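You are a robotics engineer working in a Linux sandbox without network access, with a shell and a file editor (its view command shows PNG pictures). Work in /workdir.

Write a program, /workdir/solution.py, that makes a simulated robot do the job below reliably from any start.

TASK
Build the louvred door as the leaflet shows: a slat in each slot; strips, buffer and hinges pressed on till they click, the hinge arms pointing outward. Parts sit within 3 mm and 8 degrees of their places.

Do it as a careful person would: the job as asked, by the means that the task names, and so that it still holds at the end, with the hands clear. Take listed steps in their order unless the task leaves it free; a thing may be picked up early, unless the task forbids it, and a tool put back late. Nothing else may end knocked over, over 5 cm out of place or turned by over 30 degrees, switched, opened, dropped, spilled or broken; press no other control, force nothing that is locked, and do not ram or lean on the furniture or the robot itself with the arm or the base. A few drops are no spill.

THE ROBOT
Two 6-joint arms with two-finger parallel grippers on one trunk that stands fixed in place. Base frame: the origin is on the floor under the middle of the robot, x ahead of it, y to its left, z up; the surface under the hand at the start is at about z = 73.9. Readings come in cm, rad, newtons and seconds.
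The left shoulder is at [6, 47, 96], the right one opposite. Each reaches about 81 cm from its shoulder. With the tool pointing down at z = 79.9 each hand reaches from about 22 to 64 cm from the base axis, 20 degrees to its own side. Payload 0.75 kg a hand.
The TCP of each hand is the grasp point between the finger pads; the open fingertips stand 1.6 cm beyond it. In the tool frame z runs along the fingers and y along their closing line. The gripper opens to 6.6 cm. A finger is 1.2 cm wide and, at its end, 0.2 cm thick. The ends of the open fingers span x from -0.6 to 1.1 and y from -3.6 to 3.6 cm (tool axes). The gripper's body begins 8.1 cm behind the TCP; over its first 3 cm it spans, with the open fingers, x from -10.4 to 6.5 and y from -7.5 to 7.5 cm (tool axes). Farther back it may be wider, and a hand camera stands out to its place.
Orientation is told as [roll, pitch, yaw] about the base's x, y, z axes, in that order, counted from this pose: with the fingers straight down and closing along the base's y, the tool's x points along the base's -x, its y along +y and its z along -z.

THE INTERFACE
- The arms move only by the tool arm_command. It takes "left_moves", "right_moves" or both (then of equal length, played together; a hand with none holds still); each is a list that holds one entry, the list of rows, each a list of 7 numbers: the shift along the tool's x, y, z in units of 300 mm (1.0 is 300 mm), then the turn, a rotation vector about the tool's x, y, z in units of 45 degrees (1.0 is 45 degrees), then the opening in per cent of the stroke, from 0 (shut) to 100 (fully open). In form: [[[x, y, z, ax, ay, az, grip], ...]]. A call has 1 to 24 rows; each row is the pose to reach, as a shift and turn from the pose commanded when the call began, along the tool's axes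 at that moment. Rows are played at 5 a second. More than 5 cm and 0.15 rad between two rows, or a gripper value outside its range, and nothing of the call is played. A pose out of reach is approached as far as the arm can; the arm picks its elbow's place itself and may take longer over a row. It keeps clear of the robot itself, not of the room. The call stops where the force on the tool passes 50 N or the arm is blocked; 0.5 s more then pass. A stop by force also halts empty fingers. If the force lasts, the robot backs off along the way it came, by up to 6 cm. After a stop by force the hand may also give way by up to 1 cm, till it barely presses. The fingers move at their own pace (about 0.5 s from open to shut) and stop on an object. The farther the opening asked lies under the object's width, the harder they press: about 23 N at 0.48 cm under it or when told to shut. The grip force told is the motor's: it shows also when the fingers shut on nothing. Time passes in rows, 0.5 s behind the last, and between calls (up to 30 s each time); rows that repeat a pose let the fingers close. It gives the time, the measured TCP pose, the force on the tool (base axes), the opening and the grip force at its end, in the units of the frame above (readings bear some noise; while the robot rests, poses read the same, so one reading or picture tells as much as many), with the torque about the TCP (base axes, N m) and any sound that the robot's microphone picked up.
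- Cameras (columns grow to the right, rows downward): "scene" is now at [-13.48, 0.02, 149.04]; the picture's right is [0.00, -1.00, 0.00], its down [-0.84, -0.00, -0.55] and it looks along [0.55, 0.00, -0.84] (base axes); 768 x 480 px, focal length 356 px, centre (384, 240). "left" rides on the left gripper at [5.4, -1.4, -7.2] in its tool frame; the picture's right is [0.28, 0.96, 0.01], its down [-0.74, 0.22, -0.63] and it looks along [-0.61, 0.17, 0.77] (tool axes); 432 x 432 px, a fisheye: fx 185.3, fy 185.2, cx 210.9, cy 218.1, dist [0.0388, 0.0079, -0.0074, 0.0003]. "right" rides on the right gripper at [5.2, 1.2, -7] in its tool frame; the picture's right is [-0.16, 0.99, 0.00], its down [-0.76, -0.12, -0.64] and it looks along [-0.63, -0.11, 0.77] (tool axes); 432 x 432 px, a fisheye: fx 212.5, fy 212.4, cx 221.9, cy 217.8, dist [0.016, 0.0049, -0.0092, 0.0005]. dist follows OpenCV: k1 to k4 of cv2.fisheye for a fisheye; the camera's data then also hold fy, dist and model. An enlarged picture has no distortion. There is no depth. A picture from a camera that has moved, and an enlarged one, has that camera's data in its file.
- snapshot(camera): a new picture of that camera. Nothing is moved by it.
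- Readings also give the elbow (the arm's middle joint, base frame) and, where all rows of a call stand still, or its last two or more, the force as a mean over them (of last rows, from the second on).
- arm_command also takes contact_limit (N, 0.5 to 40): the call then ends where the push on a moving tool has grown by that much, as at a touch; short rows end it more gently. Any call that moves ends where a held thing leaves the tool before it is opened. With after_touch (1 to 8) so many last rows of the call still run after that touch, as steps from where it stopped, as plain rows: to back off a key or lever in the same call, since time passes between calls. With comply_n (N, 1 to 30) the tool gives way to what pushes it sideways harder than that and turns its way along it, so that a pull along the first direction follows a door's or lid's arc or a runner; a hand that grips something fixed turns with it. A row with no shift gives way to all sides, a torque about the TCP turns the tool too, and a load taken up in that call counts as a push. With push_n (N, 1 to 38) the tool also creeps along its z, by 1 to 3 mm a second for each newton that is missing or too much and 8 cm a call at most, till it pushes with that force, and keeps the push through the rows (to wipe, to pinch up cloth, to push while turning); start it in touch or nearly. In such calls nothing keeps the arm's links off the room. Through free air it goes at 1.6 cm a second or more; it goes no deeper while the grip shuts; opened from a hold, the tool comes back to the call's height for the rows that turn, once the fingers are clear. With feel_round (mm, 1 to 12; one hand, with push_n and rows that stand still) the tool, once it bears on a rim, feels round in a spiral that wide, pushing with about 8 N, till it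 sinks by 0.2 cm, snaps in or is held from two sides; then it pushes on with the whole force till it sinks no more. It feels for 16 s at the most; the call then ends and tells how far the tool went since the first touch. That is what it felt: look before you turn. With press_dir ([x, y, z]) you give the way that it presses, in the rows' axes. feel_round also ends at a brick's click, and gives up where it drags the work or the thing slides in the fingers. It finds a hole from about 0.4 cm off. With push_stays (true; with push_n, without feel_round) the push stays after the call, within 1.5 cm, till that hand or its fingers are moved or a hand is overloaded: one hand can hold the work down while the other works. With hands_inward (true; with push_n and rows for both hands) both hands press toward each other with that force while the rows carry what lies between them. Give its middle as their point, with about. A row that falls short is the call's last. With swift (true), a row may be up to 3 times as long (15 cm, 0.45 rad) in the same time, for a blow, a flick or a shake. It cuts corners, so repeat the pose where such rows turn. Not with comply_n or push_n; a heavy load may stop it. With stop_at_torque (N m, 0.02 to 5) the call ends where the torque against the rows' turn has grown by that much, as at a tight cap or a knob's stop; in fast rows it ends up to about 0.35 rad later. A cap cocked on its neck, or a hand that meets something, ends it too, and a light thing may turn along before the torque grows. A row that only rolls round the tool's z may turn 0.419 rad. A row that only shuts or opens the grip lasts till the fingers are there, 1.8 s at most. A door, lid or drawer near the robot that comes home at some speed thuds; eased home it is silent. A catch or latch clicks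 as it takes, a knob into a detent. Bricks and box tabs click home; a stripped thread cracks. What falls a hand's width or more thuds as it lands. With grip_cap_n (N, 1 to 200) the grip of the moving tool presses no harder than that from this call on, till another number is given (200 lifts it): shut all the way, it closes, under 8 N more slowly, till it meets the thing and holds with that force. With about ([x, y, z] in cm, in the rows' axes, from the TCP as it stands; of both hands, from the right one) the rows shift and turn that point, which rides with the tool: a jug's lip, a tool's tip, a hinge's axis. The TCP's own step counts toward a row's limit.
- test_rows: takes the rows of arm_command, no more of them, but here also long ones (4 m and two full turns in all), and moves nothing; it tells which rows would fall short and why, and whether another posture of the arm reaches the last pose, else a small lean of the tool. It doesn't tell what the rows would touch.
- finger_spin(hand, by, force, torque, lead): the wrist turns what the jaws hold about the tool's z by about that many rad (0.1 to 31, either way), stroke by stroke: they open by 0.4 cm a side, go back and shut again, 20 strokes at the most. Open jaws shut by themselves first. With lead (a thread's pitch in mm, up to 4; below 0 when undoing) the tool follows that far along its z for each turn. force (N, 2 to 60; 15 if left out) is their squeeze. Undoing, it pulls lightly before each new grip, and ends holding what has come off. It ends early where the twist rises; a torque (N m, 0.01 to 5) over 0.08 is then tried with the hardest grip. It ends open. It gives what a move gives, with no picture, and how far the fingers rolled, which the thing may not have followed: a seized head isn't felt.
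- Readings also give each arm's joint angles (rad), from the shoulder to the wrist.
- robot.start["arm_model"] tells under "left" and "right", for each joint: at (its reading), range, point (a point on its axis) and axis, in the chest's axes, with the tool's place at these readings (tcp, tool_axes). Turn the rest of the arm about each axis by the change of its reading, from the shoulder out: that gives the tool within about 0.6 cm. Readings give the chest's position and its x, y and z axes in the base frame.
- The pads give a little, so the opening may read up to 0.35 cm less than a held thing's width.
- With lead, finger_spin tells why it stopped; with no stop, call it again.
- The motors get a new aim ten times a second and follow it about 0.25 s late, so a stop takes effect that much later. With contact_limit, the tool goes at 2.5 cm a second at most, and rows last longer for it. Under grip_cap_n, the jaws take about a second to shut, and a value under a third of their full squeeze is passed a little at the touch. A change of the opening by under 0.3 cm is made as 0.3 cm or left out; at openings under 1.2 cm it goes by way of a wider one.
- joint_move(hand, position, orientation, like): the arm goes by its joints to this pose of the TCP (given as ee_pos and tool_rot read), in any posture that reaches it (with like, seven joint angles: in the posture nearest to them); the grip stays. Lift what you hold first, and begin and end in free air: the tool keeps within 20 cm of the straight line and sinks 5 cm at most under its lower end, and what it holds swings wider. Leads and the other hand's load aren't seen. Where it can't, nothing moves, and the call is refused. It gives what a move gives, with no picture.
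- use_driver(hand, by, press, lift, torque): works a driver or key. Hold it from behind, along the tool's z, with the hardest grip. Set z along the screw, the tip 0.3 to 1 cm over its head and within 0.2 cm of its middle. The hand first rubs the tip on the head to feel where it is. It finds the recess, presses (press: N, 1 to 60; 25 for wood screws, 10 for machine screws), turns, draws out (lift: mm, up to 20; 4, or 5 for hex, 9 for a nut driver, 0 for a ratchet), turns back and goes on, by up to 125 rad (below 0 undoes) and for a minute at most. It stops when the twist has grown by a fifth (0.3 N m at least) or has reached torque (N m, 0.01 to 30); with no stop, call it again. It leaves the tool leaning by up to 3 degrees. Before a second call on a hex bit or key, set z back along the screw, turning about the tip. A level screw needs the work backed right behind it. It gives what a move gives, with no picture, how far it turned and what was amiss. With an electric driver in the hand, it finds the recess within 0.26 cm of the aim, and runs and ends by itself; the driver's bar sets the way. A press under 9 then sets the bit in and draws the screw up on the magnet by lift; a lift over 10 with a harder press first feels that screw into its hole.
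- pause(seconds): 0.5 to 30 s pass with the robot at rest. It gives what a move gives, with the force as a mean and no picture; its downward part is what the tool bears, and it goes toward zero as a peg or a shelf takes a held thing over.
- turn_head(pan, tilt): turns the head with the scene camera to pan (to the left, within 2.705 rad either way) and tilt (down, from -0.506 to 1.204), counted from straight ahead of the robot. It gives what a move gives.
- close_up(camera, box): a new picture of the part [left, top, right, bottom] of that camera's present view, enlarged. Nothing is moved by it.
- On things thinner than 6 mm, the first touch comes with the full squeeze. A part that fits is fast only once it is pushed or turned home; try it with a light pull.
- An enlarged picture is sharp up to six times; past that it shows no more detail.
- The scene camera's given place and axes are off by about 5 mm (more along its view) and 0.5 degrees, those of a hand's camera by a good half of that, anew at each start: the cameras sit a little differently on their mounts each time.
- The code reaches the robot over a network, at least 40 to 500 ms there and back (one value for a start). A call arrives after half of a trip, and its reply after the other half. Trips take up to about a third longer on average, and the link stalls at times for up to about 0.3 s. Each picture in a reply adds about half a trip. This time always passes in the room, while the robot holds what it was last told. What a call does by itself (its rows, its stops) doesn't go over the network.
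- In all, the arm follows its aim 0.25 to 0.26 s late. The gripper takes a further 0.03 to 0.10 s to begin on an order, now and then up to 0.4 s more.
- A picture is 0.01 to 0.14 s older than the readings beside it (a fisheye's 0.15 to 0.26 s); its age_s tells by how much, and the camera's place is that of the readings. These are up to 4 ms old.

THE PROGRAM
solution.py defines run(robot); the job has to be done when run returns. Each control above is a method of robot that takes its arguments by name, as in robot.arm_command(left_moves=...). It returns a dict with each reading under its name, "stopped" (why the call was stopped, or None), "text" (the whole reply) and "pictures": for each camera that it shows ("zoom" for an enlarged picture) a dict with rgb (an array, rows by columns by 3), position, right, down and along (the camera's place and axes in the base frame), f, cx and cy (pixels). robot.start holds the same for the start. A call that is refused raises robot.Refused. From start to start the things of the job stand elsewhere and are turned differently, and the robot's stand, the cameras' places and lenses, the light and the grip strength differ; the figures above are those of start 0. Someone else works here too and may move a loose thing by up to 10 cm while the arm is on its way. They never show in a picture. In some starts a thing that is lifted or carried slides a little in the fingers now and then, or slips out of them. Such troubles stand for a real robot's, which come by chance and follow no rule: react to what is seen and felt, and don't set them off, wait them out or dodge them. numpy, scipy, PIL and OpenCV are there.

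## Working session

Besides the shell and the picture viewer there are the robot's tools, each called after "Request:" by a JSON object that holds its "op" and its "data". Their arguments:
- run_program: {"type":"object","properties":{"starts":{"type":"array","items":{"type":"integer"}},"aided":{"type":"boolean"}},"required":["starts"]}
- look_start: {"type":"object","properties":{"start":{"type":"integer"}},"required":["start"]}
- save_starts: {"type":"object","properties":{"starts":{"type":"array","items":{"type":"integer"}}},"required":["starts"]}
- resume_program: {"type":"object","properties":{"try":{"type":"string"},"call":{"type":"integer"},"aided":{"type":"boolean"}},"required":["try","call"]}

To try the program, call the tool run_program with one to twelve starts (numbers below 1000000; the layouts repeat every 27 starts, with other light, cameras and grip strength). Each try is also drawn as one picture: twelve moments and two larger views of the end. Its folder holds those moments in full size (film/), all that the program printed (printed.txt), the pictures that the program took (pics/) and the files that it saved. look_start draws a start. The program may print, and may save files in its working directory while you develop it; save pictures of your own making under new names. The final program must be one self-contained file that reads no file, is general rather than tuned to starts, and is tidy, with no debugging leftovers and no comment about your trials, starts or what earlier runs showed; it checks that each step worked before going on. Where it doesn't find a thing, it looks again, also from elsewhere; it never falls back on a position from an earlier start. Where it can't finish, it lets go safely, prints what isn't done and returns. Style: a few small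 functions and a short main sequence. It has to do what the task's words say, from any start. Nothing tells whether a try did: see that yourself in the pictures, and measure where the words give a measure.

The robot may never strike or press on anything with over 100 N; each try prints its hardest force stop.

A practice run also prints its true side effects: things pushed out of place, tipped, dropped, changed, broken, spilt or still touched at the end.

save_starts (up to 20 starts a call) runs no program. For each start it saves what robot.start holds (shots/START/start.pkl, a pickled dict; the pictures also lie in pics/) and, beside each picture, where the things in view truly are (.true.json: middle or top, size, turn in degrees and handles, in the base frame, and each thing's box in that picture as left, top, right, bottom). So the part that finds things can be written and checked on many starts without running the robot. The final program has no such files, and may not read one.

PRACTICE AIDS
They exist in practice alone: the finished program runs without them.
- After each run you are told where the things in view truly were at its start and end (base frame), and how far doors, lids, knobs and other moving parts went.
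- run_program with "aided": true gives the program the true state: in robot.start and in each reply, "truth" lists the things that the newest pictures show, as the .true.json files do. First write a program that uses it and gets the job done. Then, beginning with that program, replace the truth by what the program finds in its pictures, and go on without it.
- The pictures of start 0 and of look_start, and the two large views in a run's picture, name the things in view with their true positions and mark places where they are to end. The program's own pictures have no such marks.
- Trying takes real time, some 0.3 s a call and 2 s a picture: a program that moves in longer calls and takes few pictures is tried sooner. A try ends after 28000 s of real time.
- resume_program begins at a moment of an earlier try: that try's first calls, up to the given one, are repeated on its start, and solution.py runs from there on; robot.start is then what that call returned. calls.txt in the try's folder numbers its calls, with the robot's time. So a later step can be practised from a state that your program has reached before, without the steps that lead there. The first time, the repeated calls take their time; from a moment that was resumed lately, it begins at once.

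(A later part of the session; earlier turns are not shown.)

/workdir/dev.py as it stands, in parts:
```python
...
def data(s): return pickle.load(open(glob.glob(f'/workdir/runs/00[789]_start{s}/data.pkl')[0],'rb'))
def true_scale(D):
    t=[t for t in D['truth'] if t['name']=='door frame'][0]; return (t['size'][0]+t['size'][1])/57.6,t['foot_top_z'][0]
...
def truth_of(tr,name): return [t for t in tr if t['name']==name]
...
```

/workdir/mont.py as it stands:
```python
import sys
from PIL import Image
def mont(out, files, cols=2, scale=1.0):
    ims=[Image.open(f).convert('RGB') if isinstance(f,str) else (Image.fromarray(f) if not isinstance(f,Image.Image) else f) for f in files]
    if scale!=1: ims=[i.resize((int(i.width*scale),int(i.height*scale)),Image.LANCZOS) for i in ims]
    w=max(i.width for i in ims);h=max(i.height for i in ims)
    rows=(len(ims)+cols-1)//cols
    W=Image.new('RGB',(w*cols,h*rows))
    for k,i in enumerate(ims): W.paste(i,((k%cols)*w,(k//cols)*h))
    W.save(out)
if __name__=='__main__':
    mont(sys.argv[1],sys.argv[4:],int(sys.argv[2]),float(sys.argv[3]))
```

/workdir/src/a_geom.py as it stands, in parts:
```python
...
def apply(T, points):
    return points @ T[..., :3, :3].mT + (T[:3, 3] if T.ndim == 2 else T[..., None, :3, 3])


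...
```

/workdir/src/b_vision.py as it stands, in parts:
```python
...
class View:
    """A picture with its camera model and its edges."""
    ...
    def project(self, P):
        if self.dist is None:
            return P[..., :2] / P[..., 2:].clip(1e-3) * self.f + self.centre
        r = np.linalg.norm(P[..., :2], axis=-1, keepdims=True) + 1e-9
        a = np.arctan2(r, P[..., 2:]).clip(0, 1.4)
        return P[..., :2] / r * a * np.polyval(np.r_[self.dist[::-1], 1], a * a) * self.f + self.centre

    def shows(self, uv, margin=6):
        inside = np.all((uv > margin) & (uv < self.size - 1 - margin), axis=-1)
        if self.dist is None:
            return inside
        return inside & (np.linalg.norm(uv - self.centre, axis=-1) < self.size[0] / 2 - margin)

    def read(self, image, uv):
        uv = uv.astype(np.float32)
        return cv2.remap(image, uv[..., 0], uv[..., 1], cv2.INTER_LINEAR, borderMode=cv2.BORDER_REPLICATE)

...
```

Request:
{"op": "save_starts", "data": {"starts": [27,28,29,30,31,32,33,34,35,36,37,38,39,40,41,42,43,44,45,46]}}

```text
shots/27: start.pkl, pics/000_scene.true.json, pics/000_right.true.json, pics/000_left.true.json
shots/28: start.pkl, pics/000_scene.true.json, pics/000_right.true.json, pics/000_left.true.json
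shots/29: start.pkl, pics/000_scene.true.json, pics/000_right.true.json, pics/000_left.true.json
shots/30: start.pkl, pics/000_scene.true.json, pics/000_right.true.json, pics/000_left.true.json
shots/31: start.pkl, pics/000_scene.true.json, pics/000_right.true.json, pics/000_left.true.json
shots/32: start.pkl, pics/000_scene.true.json, pics/000_right.true.json, pics/000_left.true.json
shots/33: start.pkl, pics/000_scene.true.json, pics/000_right.true.json, pics/000_left.true.json
shots/34: start.pkl, pics/000_scene.true.json, pics/000_right.true.json, pics/000_left.true.json
shots/35: start.pkl, pics/000_scene.true.json, pics/000_right.true.json, pics/000_left.true.json
shots/36: start.pkl, pics/000_scene.true.json, pics/000_right.true.json, pics/000_left.true.json
shots/37: start.pkl, pics/000_scene.true.json, pics/000_right.true.json, pics/000_left.true.json
shots/38: start.pkl, pics/000_scene.true.json, pics/000_right.true.json, pics/000_left.true.json
shots/39: start.pkl, pics/000_scene.true.json, pics/000_right.true.json, pics/000_left.true.json
shots/40: start.pkl, pics/000_scene.true.json, pics/000_right.true.json, pics/000_left.true.json
shots/41: start.pkl, pics/000_scene.true.json, pics/000_right.true.json, pics/000_left.true.json
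shots/42: start.pkl, pics/000_scene.true.json, pics/000_right.true.json, pics/000_left.true.json
shots/43: start.pkl, pics/000_scene.true.json, pics/000_right.true.json, pics/000_left.true.json
shots/44: start.pkl, pics/000_scene.true.json, pics/000_right.true.json, pics/000_left.true.json
shots/45: start.pkl, pics/000_scene.true.json, pics/000_right.true.json, pics/000_left.true.json
shots/46: start.pkl, pics/000_scene.true.json, pics/000_right.true.json, pics/000_left.true.json
```

Request:
{"op": "save_starts", "data": {"starts": [54,55,56,57,58,59,60,61,62,63,64,65,66,67,68,69,70,71,72,73]}}

```text
shots/54: start.pkl, pics/000_scene.true.json, pics/000_right.true.json, pics/000_left.true.json
shots/55: start.pkl, pics/000_scene.true.json, pics/000_right.true.json, pics/000_left.true.json
shots/56: start.pkl, pics/000_scene.true.json, pics/000_right.true.json, pics/000_left.true.json
shots/57: start.pkl, pics/000_scene.true.json, pics/000_right.true.json, pics/000_left.true.json
shots/58: start.pkl, pics/000_scene.true.json, pics/000_right.true.json, pics/000_left.true.json
shots/59: start.pkl, pics/000_scene.true.json, pics/000_right.true.json, pics/000_left.true.json
shots/60: start.pkl, pics/000_scene.true.json, pics/000_right.true.json, pics/000_left.true.json
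shots/61: start.pkl, pics/000_scene.true.json, pics/000_right.true.json, pics/000_left.true.json
shots/62: start.pkl, pics/000_scene.true.json, pics/000_right.true.json, pics/000_left.true.json
shots/63: start.pkl, pics/000_scene.true.json, pics/000_right.true.json, pics/000_left.true.json
shots/64: start.pkl, pics/000_scene.true.json, pics/000_right.true.json, pics/000_left.true.json
shots/65: start.pkl, pics/000_scene.true.json, pics/000_right.true.json, pics/000_left.true.json
shots/66: start.pkl, pics/000_scene.true.json, pics/000_right.true.json, pics/000_left.true.json
shots/67: start.pkl, pics/000_scene.true.json, pics/000_right.true.json, pics/000_left.true.json
shots/68: start.pkl, pics/000_scene.true.json, pics/000_right.true.json, pics/000_left.true.json
shots/69: start.pkl, pics/000_scene.true.json, pics/000_right.true.json, pics/000_left.true.json
shots/70: start.pkl, pics/000_scene.true.json, pics/000_right.true.json, pics/000_left.true.json
shots/71: start.pkl, pics/000_scene.true.json, pics/000_right.true.json, pics/000_left.true.json
shots/72: start.pkl, pics/000_scene.true.json, pics/000_right.true.json, pics/000_left.true.json
shots/73: start.pkl, pics/000_scene.true.json, pics/000_right.true.json, pics/000_left.true.json
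```

```bash
cd /workdir && python - <<'E'
from dev import *
for L in range(20):
    row=[]
    for s in (L,L+27,L+54):
        tr={}
        for f in glob.glob(f'shots/{s}/pics/*.true.json'):
            for t in json.load(open(f))['things']: tr[(t['name'],tuple(t['centre']))]=t
        tr=list(tr.values()); z=truth_of(tr,'door frame')[0]['foot_top_z'][0]
        g=lambda n,pos=False:','.join('%d'%t['tilt']+('/%.1f'%(t['centre'][2]-z) if pos else '') for t in truth_of(tr,n))
        b=truth_of(tr,'door buffer')
        row.append('h %-16s s %-6s b %-4s%-9s H %-3s'%(g('door hinge',1),g('cover strip'),g('door buffer'),'(%d,%d)'%tuple(b[0]['centre'][:2]) if b else '',g('hinge holder'))+('' if set(t['tilt'] for t in truth_of(tr,'louvre slat'))<={89,90,91} else ' SL'+g('louvre slat')))
    print(L,' | '.join(row))
E
```

```text
0 h 38/1.4,0/2.1     s 0,0    b 91  (40,-43)  H 0   | h 38/1.4,0/2.1     s 0,0    b 91  (40,-43)  H 0   | h 38/1.4,0/2.1     s 0,0    b 91  (40,-43)  H 0  
1 h 0/2.1,38/1.4     s 0,0    b 91  (35,-3)   H 0   | h 0/2.1,38/1.4     s 0,0    b 91  (35,-3)   H 0   | h 0/2.1,38/1.4     s 0,0    b 91  (35,-3)   H 0  
2 h 0/2.2,42/1.5     s 0,0    b 91  (33,-30)  H 0   | h 0/2.2,42/1.5     s 0,0    b 91  (33,-30)  H 0   | h 0/2.2,42/1.5     s 0,0    b 91  (33,-30)  H 0  
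3 h 0/2.0,0/2.0      s 0,0    b 91  (35,-15)  H 0   | h 0/2.0,0/2.0      s 0,0    b 91  (35,-15)  H 0   | h 0/2.0,0/2.0      s 0,0    b 91  (35,-15)  H 0  
4 h 0/1.9,0/1.9      s 0,0    b 91  (67,-38)  H 0   | h 0/1.9,0/1.9      s 0,0    b 91  (67,-37)  H 0   | h 0/1.9,0/1.9      s 0,0    b 91  (67,-38)  H 0  
5 h 0/2.5,0/2.0      s 0,0    b 91  (66,-22)  H 0   | h 0/2.5,0/2.0      s 0,0    b 91  (66,-22)  H 0   | h 0/2.5,0/2.0      s 0,0    b               H 0  
6 h 42/1.5,0/2.2     s 0,0    b 91  (53,-32)  H 0   | h 42/1.5,0/2.2     s 0,0    b 91  (53,-32)  H 0   | h 42/1.5,0/2.2     s 0,0    b 91  (53,-32)  H 0  
7 h 0/1.9,0/1.9      s 0,0    b 91  (22,-30)  H 0   | h 0/1.9,0/1.9      s 0,0    b 91  (22,-30)  H 0   | h 0/1.9,0/1.9      s 0,0    b 91  (22,-30)  H 0  
8 h 0/1.9,42/1.4     s 0,0    b 91  (52,-24)  H 0   | h 0/1.9,42/1.4     s 0,0    b 91  (52,-24)  H 0   | h 0/1.9,42/1.4     s 0,0    b 91  (52,-24)  H    
9 h 38/1.4,0/2.1     s 0,0    b 91  (48,-53)  H 0   | h 38/1.4,0/2.1     s 0,0    b 91  (48,-53)  H 0   | h 38/1.4,0/2.1     s 0,0    b 91  (48,-53)  H 0  
10 h 0/2.1,0/2.1      s 0,0    b 91  (59,-3)   H 90  | h 0/2.1,0/2.1      s 0,0    b 91  (58,-3)   H 90  | h 0/2.1,0/2.1      s 0,0    b 91  (58,-3)   H 90 
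11 h 0/2.0,0/2.0      s 0,0    b 91  (24,-21)  H 0   | h 0/2.0,0/2.0      s 0,0    b 91  (24,-22)  H 0   | h 0/2.0,0/2.0      s 0,0    b 91  (24,-22)  H 0  
12 h 45/1.5,0/2.2     s 0,0    b 91  (54,-16)  H 0   | h 38/1.4,0/2.2     s 0,0    b 91  (54,-16)  H 0   | h 42/1.5,0/2.2     s 0,0    b 91  (54,-16)  H 0  
13 h 0/2.1,0/2.1      s 0,0    b 91  (70,-27)  H 0   | h 0/2.1,0/2.1      s 0,0    b 91  (70,-27)  H 0   | h 0/2.1,0/2.1      s 0,0    b 91  (70,-27)  H 0  
14 h 0/2.2,0/2.2      s 0,0    b 91  (28,-24)  H 180 | h 0/2.2,0/2.2      s 0,0    b 91  (28,-24)  H 180 | h 0/2.2,0/2.2      s 0,0    b 91  (28,-24)  H 180
15 h 38/1.3,0/1.9     s 0,0    b 91  (60,-35)  H 0   | h 38/1.2,0/1.9     s 0,0    b 91  (60,-35)  H     | h 38/1.2,0/1.9     s 0,0    b 91  (60,-35)  H 0  
16 h 0/2.0,38/1.3     s 0,0    b 91  (52,-34)  H 180 | h 0/2.0,38/1.3     s 0,0    b 91  (52,-34)  H 180 | h 0/2.0,38/1.3     s 0,0    b 91  (52,-34)  H    
17 h 0/2.0,0/2.0      s 0,0    b 103 (57,-13)  H 180 | h 0/2.0,0/2.0      s 0,0    b 95  (57,-13)  H 180 | h 0/2.0,0/2.0      s 0,0    b               H 180
18 h 38/1.3,38/1.3    s 0,0    b 91  (38,-58)  H 0   | h 38/1.3,38/1.3    s 0,0    b 91  (38,-58)  H 0   | h 38/1.3,38/1.3    s 0,0    b 91  (38,-57)  H 0  
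19 h 0/2.6,0/2.0      s 0,0    b 91  (53,-30)  H 0   | h 0/2.6,0/2.0      s 0,0    b 91  (54,-30)  H 0   | h 0/2.6,0/2.0      s 0,0    b 91  (54,-30)  H 0  
```

```bash
cd /workdir && python - <<'E'
from dev import *
ims=[]
for s in range(15):
    D=data(s);k,z=true_scale(D)
    c=np.mean([t['centre'] for t in truth_of(D['truth'],'louvre slat')],0)
    gx,gy=np.meshgrid(np.arange(c[0]+17,c[0]-17,-.125),np.arange(c[1]+17,c[1]-17,-.125),indexing='ij');P=np.dstack([gx,gy,0*gx+z+4*k])
    out=np.zeros(gx.shape+(3,),np.uint8)
    for p in D['tiles'][::-1]:
        v=View(p);uv=v.project(apply(inv(v.told),P));m=v.shows(uv,1);out[m]=v.read(v.rgb,uv)[m]
    ims.append(out)
mont('v/a.png',ims,5,1)
E
```

```text
(no output)
```

View /workdir/v/a.png

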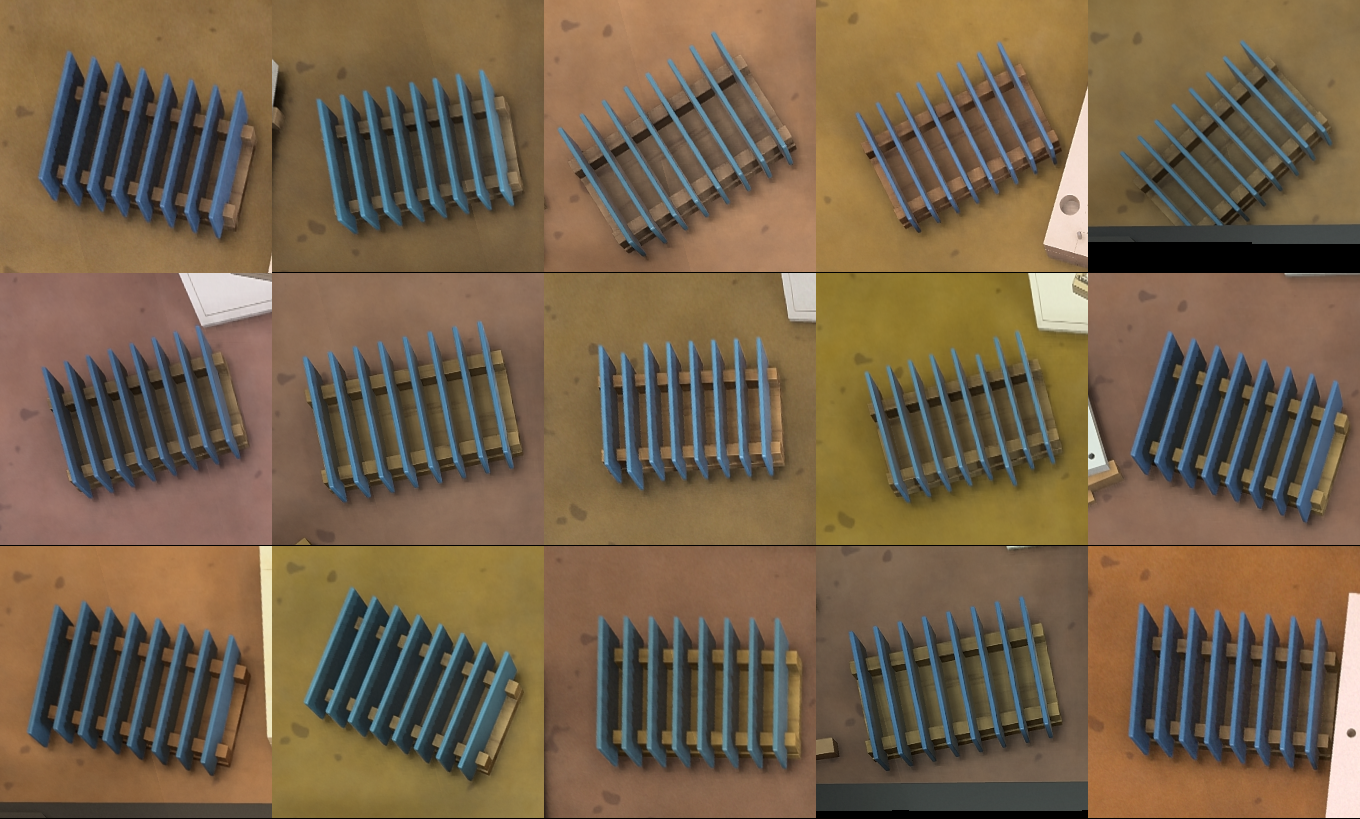

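```bash
cd /workdir && cat >> dev.py <<'E'
class Fake:
    """offline robot: zooms are put together from stored pictures"""
    def __init__(s,D,pics=None):
        s.D=D; s.start=D['start']; s.n=0
        s.pics=pics if pics is not None else D['tiles']+[p[1] if isinstance(p,tuple) else p for p in D['parts']]
    def snapshot(s,camera): return {'pictures':{'scene':s.D['scene']}}
    def close_up(s,camera,box):
        s.n+=1; p=dict(s.D['scene']); k=768/(box[2]-box[0])
        p.update(f=p['f']*k,cx=(p['cx']-box[0])*k,cy=(p['cy']-box[1])*k)
        u,v=np.meshgrid(np.arange(768)+.5,np.arange(480)+.5); x,y=(u-p['cx'])/p['f'],(v-p['cy'])/p['f']; out=None
        for q in [s.D['scene']]+sorted(s.pics,key=lambda q:q['f']):
            U,V=(x*q['f']+q['cx']-.5).astype(np.float32),(y*q['f']+q['cy']-.5).astype(np.float32); h,w=q['rgb'].shape[:2]
            a=(np.minimum(np.minimum(U,w-1-U),np.minimum(V,h-1-V))/12).clip(0,1)[...,None]
            if out is not None and not a.any(): continue
            src=q['rgb'] if q['f']<1.3*p['f'] else cv2.GaussianBlur(q['rgb'],(0,0),.4*q['f']/p['f'])
            im=cv2.remap(src,U,V,cv2.INTER_CUBIC,borderMode=cv2.BORDER_REPLICATE).astype(np.float32)
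            out=im if out is None else out*(1-a)+im*a
        p['rgb']=out.astype(np.uint8); return {'pictures':{'zoom':p}}
E
python - <<'E'
from dev import *
D=data(0); print(type(D['parts']),type(D['parts'][0]),len(D['parts']), type(D['hand']),len(D['hand']))
import re
for f in glob.glob('runs/*/printed.txt')+glob.glob('shots/*/pics/*.true.json'):
    t=open(f).read()
    if 'leaflet' in t: print(f,[x for x in json.loads(t)['things'] if 'leaflet' in x['name']] if f.endswith('json') else ''); 
ims=[]
for s in (5,6,10,13):
    D=data(s); v=View(D['tiles'][2]); t=v.tone
    cool=t[...,2]-t[...,0]
    b=t[...,2]; top=cv2.morphologyEx(b,cv2.MORPH_TOPHAT,np.ones((31,31)))
    g=t.mean(2); busy=cv2.GaussianBlur(np.sqrt(cv2.cornerMinEigenVal(g,7).clip(0)),(0,0),6)
    f=lambda a,lo,hi:np.dstack([((a-lo)/(hi-lo)).clip(0,1)*255]*3).astype(np.uint8)
    ims+=[i[60:440,:480] for i in (v.rgb,f(cool,-.6,.2),f(top,0,1),f(busy,0,.03))]
mont('v/a.png',ims,4,.75)
E
```

```text
<class 'list'> <class 'tuple'> 6 <class 'list'> 20
shots/42/pics/000_scene.true.json [{'name': 'leaflet', 'centre': [75.7, 6.0, 87.4], 'size': [45.3, 20.8, 28.6], 'yaw': -96.0, 'tilt': 0, 'foot_top_z': [73.1, 101.7], 'box': [344, 46, 505, 180]}]
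shots/42/pics/000_right.true.json [{'name': 'leaflet', 'centre': [75.7, 6.0, 87.4], 'size': [45.3, 20.8, 28.6], 'yaw': -96.0, 'tilt': 0, 'foot_top_z': [73.1, 101.7], 'box': [256, 197, 424, 352]}]
shots/42/pics/000_left.true.json [{'name': 'leaflet', 'centre': [75.7, 6.0, 87.4], 'size': [45.3, 20.8, 28.6], 'yaw': -96.0, 'tilt': 0, 'foot_top_z': [73.1, 101.7], 'box': [22, 223, 224, 396]}]
shots/71/pics/000_scene.true.json [{'name': 'leaflet', 'centre': [72.9, 0.2, 87.7], 'size': [45.3, 20.8, 28.6], 'yaw': -103.0, 'tilt': 0, 'foot_top_z': [73.4, 102.1], 'box': [323, 49, 471, 176]}]
shots/71/pics/000_right.true.json [{'name': 'leaflet', 'centre': [72.9, 0.2, 87.7], 'size': [45.3, 20.8, 28.6], 'yaw': -103.0, 'tilt': 0, 'foot_top_z': [73.4, 102.1], 'box': [202, 221, 387, 393]}]
shots/71/pics/000_left.true.json [{'name': 'leaflet', 'centre': [72.9, 0.2, 87.7], 'size': [45.3, 20.8, 28.6], 'yaw': -103.0, 'tilt': 0, 'foot_top_z': [73.4, 102.1], 'box': [46, 240, 222, 376]}]
shots/70/pics/000_scene.true.json [{'name': 'leaflet', 'centre': [70.9, 25.0, 86.8], 'size': [41.5, 19.0, 26.2], 'yaw': -94.0, 'tilt': 0, 'foot_top_z': [73.7, 99.9], 'box': [228, 116, 386, 240]}]
shots/70/pics/000_right.true.json [{'name': 'leaflet', 'centre': [70.9, 25.0, 86.8], 'size': [41.5, 19.0, 26.2], 'yaw': -94.0, 'tilt': 0, 'foot_top_z': [73.7, 99.9], 'box': [255, 222, 393, 341]}]
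shots/70/pics/000_left.true.json [{'name': 'leaflet', 'centre': [70.9, 25.0, 86.8], 'size': [41.5, 19.0, 26.2], 'yaw': -94.0, 'tilt': 0, 'foot_top_z': [73.7, 99.9], 'box': [107, 220, 277, 354]}]
shots/18/pics/000_scene.true.json [{'name': 'leaflet', 'centre': [73.7, -9.6, 87.4], 'size': [45.4, 20.8, 28.7], 'yaw': -106.0, 'tilt': 0, 'foot_top_z': [73.0, 101.8], 'box': [299, 0, 481, 133]}]
shots/18/pics/000_right.true.json [{'name': 'leaflet', 'centre': [73.7, -9.6, 87.4], 'size': [45.4, 20.8, 28.7], 'yaw': -106.0, 'tilt': 0, 'foot_top_z': [73.0, 101.8], 'box': [225, 179, 393, 374]}]
shots/18/pics/000_left.true.json [{'name': 'leaflet', 'centre': [73.7, -9.6, 87.4], 'size': [45.4, 20.8, 28.7], 'yaw': -106.0, 'tilt': 0, 'foot_top_z': [73.0, 101.8], 'box': [34, 242, 202, 405]}]
```

View /workdir/v/a.png

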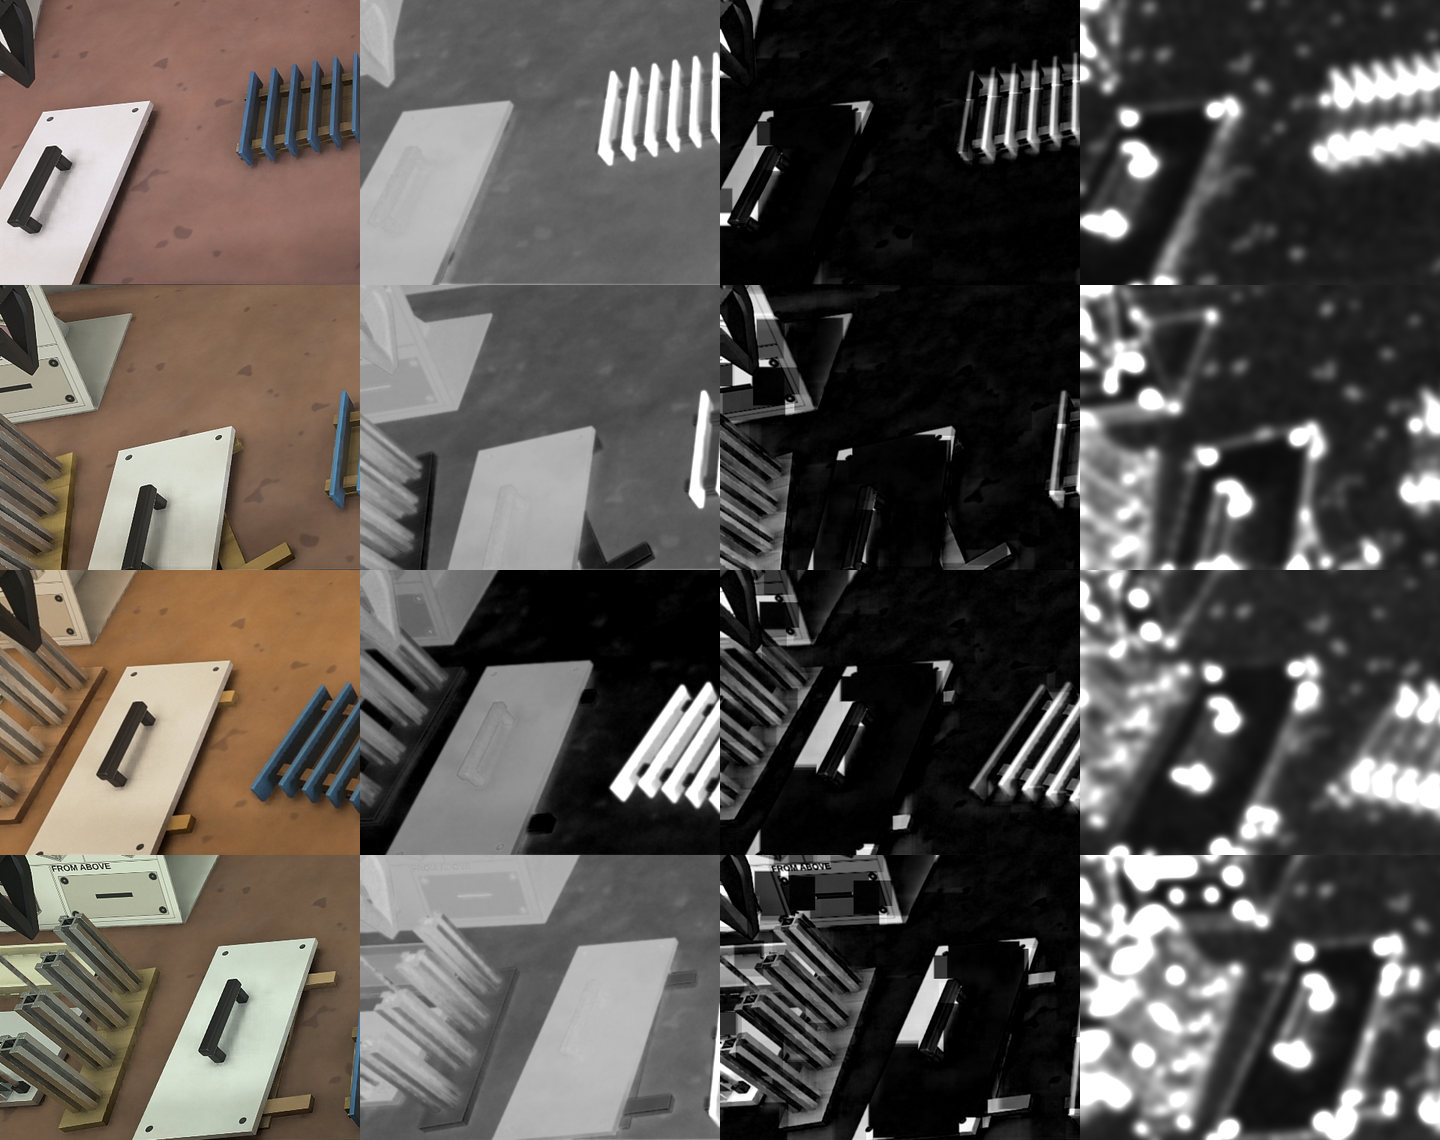

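```bash
cd /workdir && python - <<'E'
from dev import *
print(cv2.__version__, hasattr(cv2,'createLineSegmentDetector'))
P=np.r_[HINGE.samples[:,:3],HINGE.skin]; h=ConvexHull(P)
for com in ([0,1.05,1.15],):
    E=h.equations; d=-(E[:,:3]@com+E[:,3]); out=[]
    for e,dd in sorted(zip(E.tolist(),d),key=lambda t:t[1]):
        n=np.array(e[:3]); foot=com+n*dd
        m=(E[:,:3]@foot+E[:,3]).max()
        if m<.03 and all(n@o<.99 for o in out): out.append(n); print(n,round(dd,2),round(m,3))
D=data(6); v=View(D['tiles'][0]); t=time.time()
L=cv2.createLineSegmentDetector().detect(cv2.cvtColor(v.rgb,cv2.COLOR_RGB2GRAY))[0]; print(len(L),time.time()-t)
for s in range(15):
    D=data(s); v=View(D['scene']); print(s,v.told[:3,3],v.f[0],v.project(apply(inv(v.told),np.array([[20,64,74],[20,-64,74],[76,0,78.]]))).round().ravel())
print([len(s.samples) for s in (FRAME,SLAT,STRIP,HINGE,BUFFER)])
E
```

```text
4.12.0 True
[0.862 0.    0.506] 1.55 -0.0
[-0.862  0.     0.506] 1.55 0.0
[-0. -0.  1.] 1.73 0.0
[ 0.     0.625 -0.781] 1.92 0.0
[ 0.193  0.593 -0.782] 1.95 0.006
[-0.292  0.572 -0.766] 1.96 -0.0
[-0.445  0.534 -0.719] 1.96 0.0
[ 0.447  0.535 -0.717] 1.97 0.0
[-0.    -0.983  0.186] 2.09 0.0
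[-0. -0. -1.] 2.27 0.0
[-0.36  -0.706 -0.609] 3.14 -0.0
[ 0.36  -0.706 -0.609] 3.14 -0.0
381 0.018855810165405273
0 [-12.8   -0.01 149.9 ] 355.7 [ 96. 344. 670. 343. 383. 168.]
1 [-12.81   0.   149.89] 335.2 [113. 337. 654. 337. 384. 172.]
2 [-12.8   0.  149.9] 352.5 [ 99. 342. 668. 343. 384. 169.]
3 [-12.81  -0.01 149.89] 337.7 [111. 338. 655. 337. 383. 171.]
4 [-12.81   0.01 149.89] 295.4 [146. 325. 622. 326. 384. 180.]
5 [-12.82   0.02 149.88] 298.0 [144. 325. 624. 326. 384. 179.]
6 [-12.81  -0.01 149.89] 321.4 [124. 333. 642. 333. 383. 175.]
7 [-12.82  -0.   149.87] 349.5 [102. 340. 665. 340. 383. 168.]
8 [-12.82   0.   149.87] 296.5 [145. 325. 623. 325. 384. 179.]
9 [-12.8   -0.01 149.9 ] 328.9 [118. 336. 649. 336. 383. 174.]
10 [-12.8    0.01 149.9 ] 386.8 [ 72. 352. 696. 353. 384. 162.]
11 [-12.81  -0.01 149.89] 317.7 [127. 332. 639. 332. 383. 175.]
12 [-12.81  -0.01 149.89] 362.6 [ 91. 346. 675. 345. 383. 167.]
13 [-12.81   0.02 149.89] 339.1 [111. 338. 658. 339. 384. 171.]
14 [-12.82  -0.01 149.87] 329.2 [118. 335. 648. 334. 383. 172.]
[1012, 244, 492, 432, 384]
```

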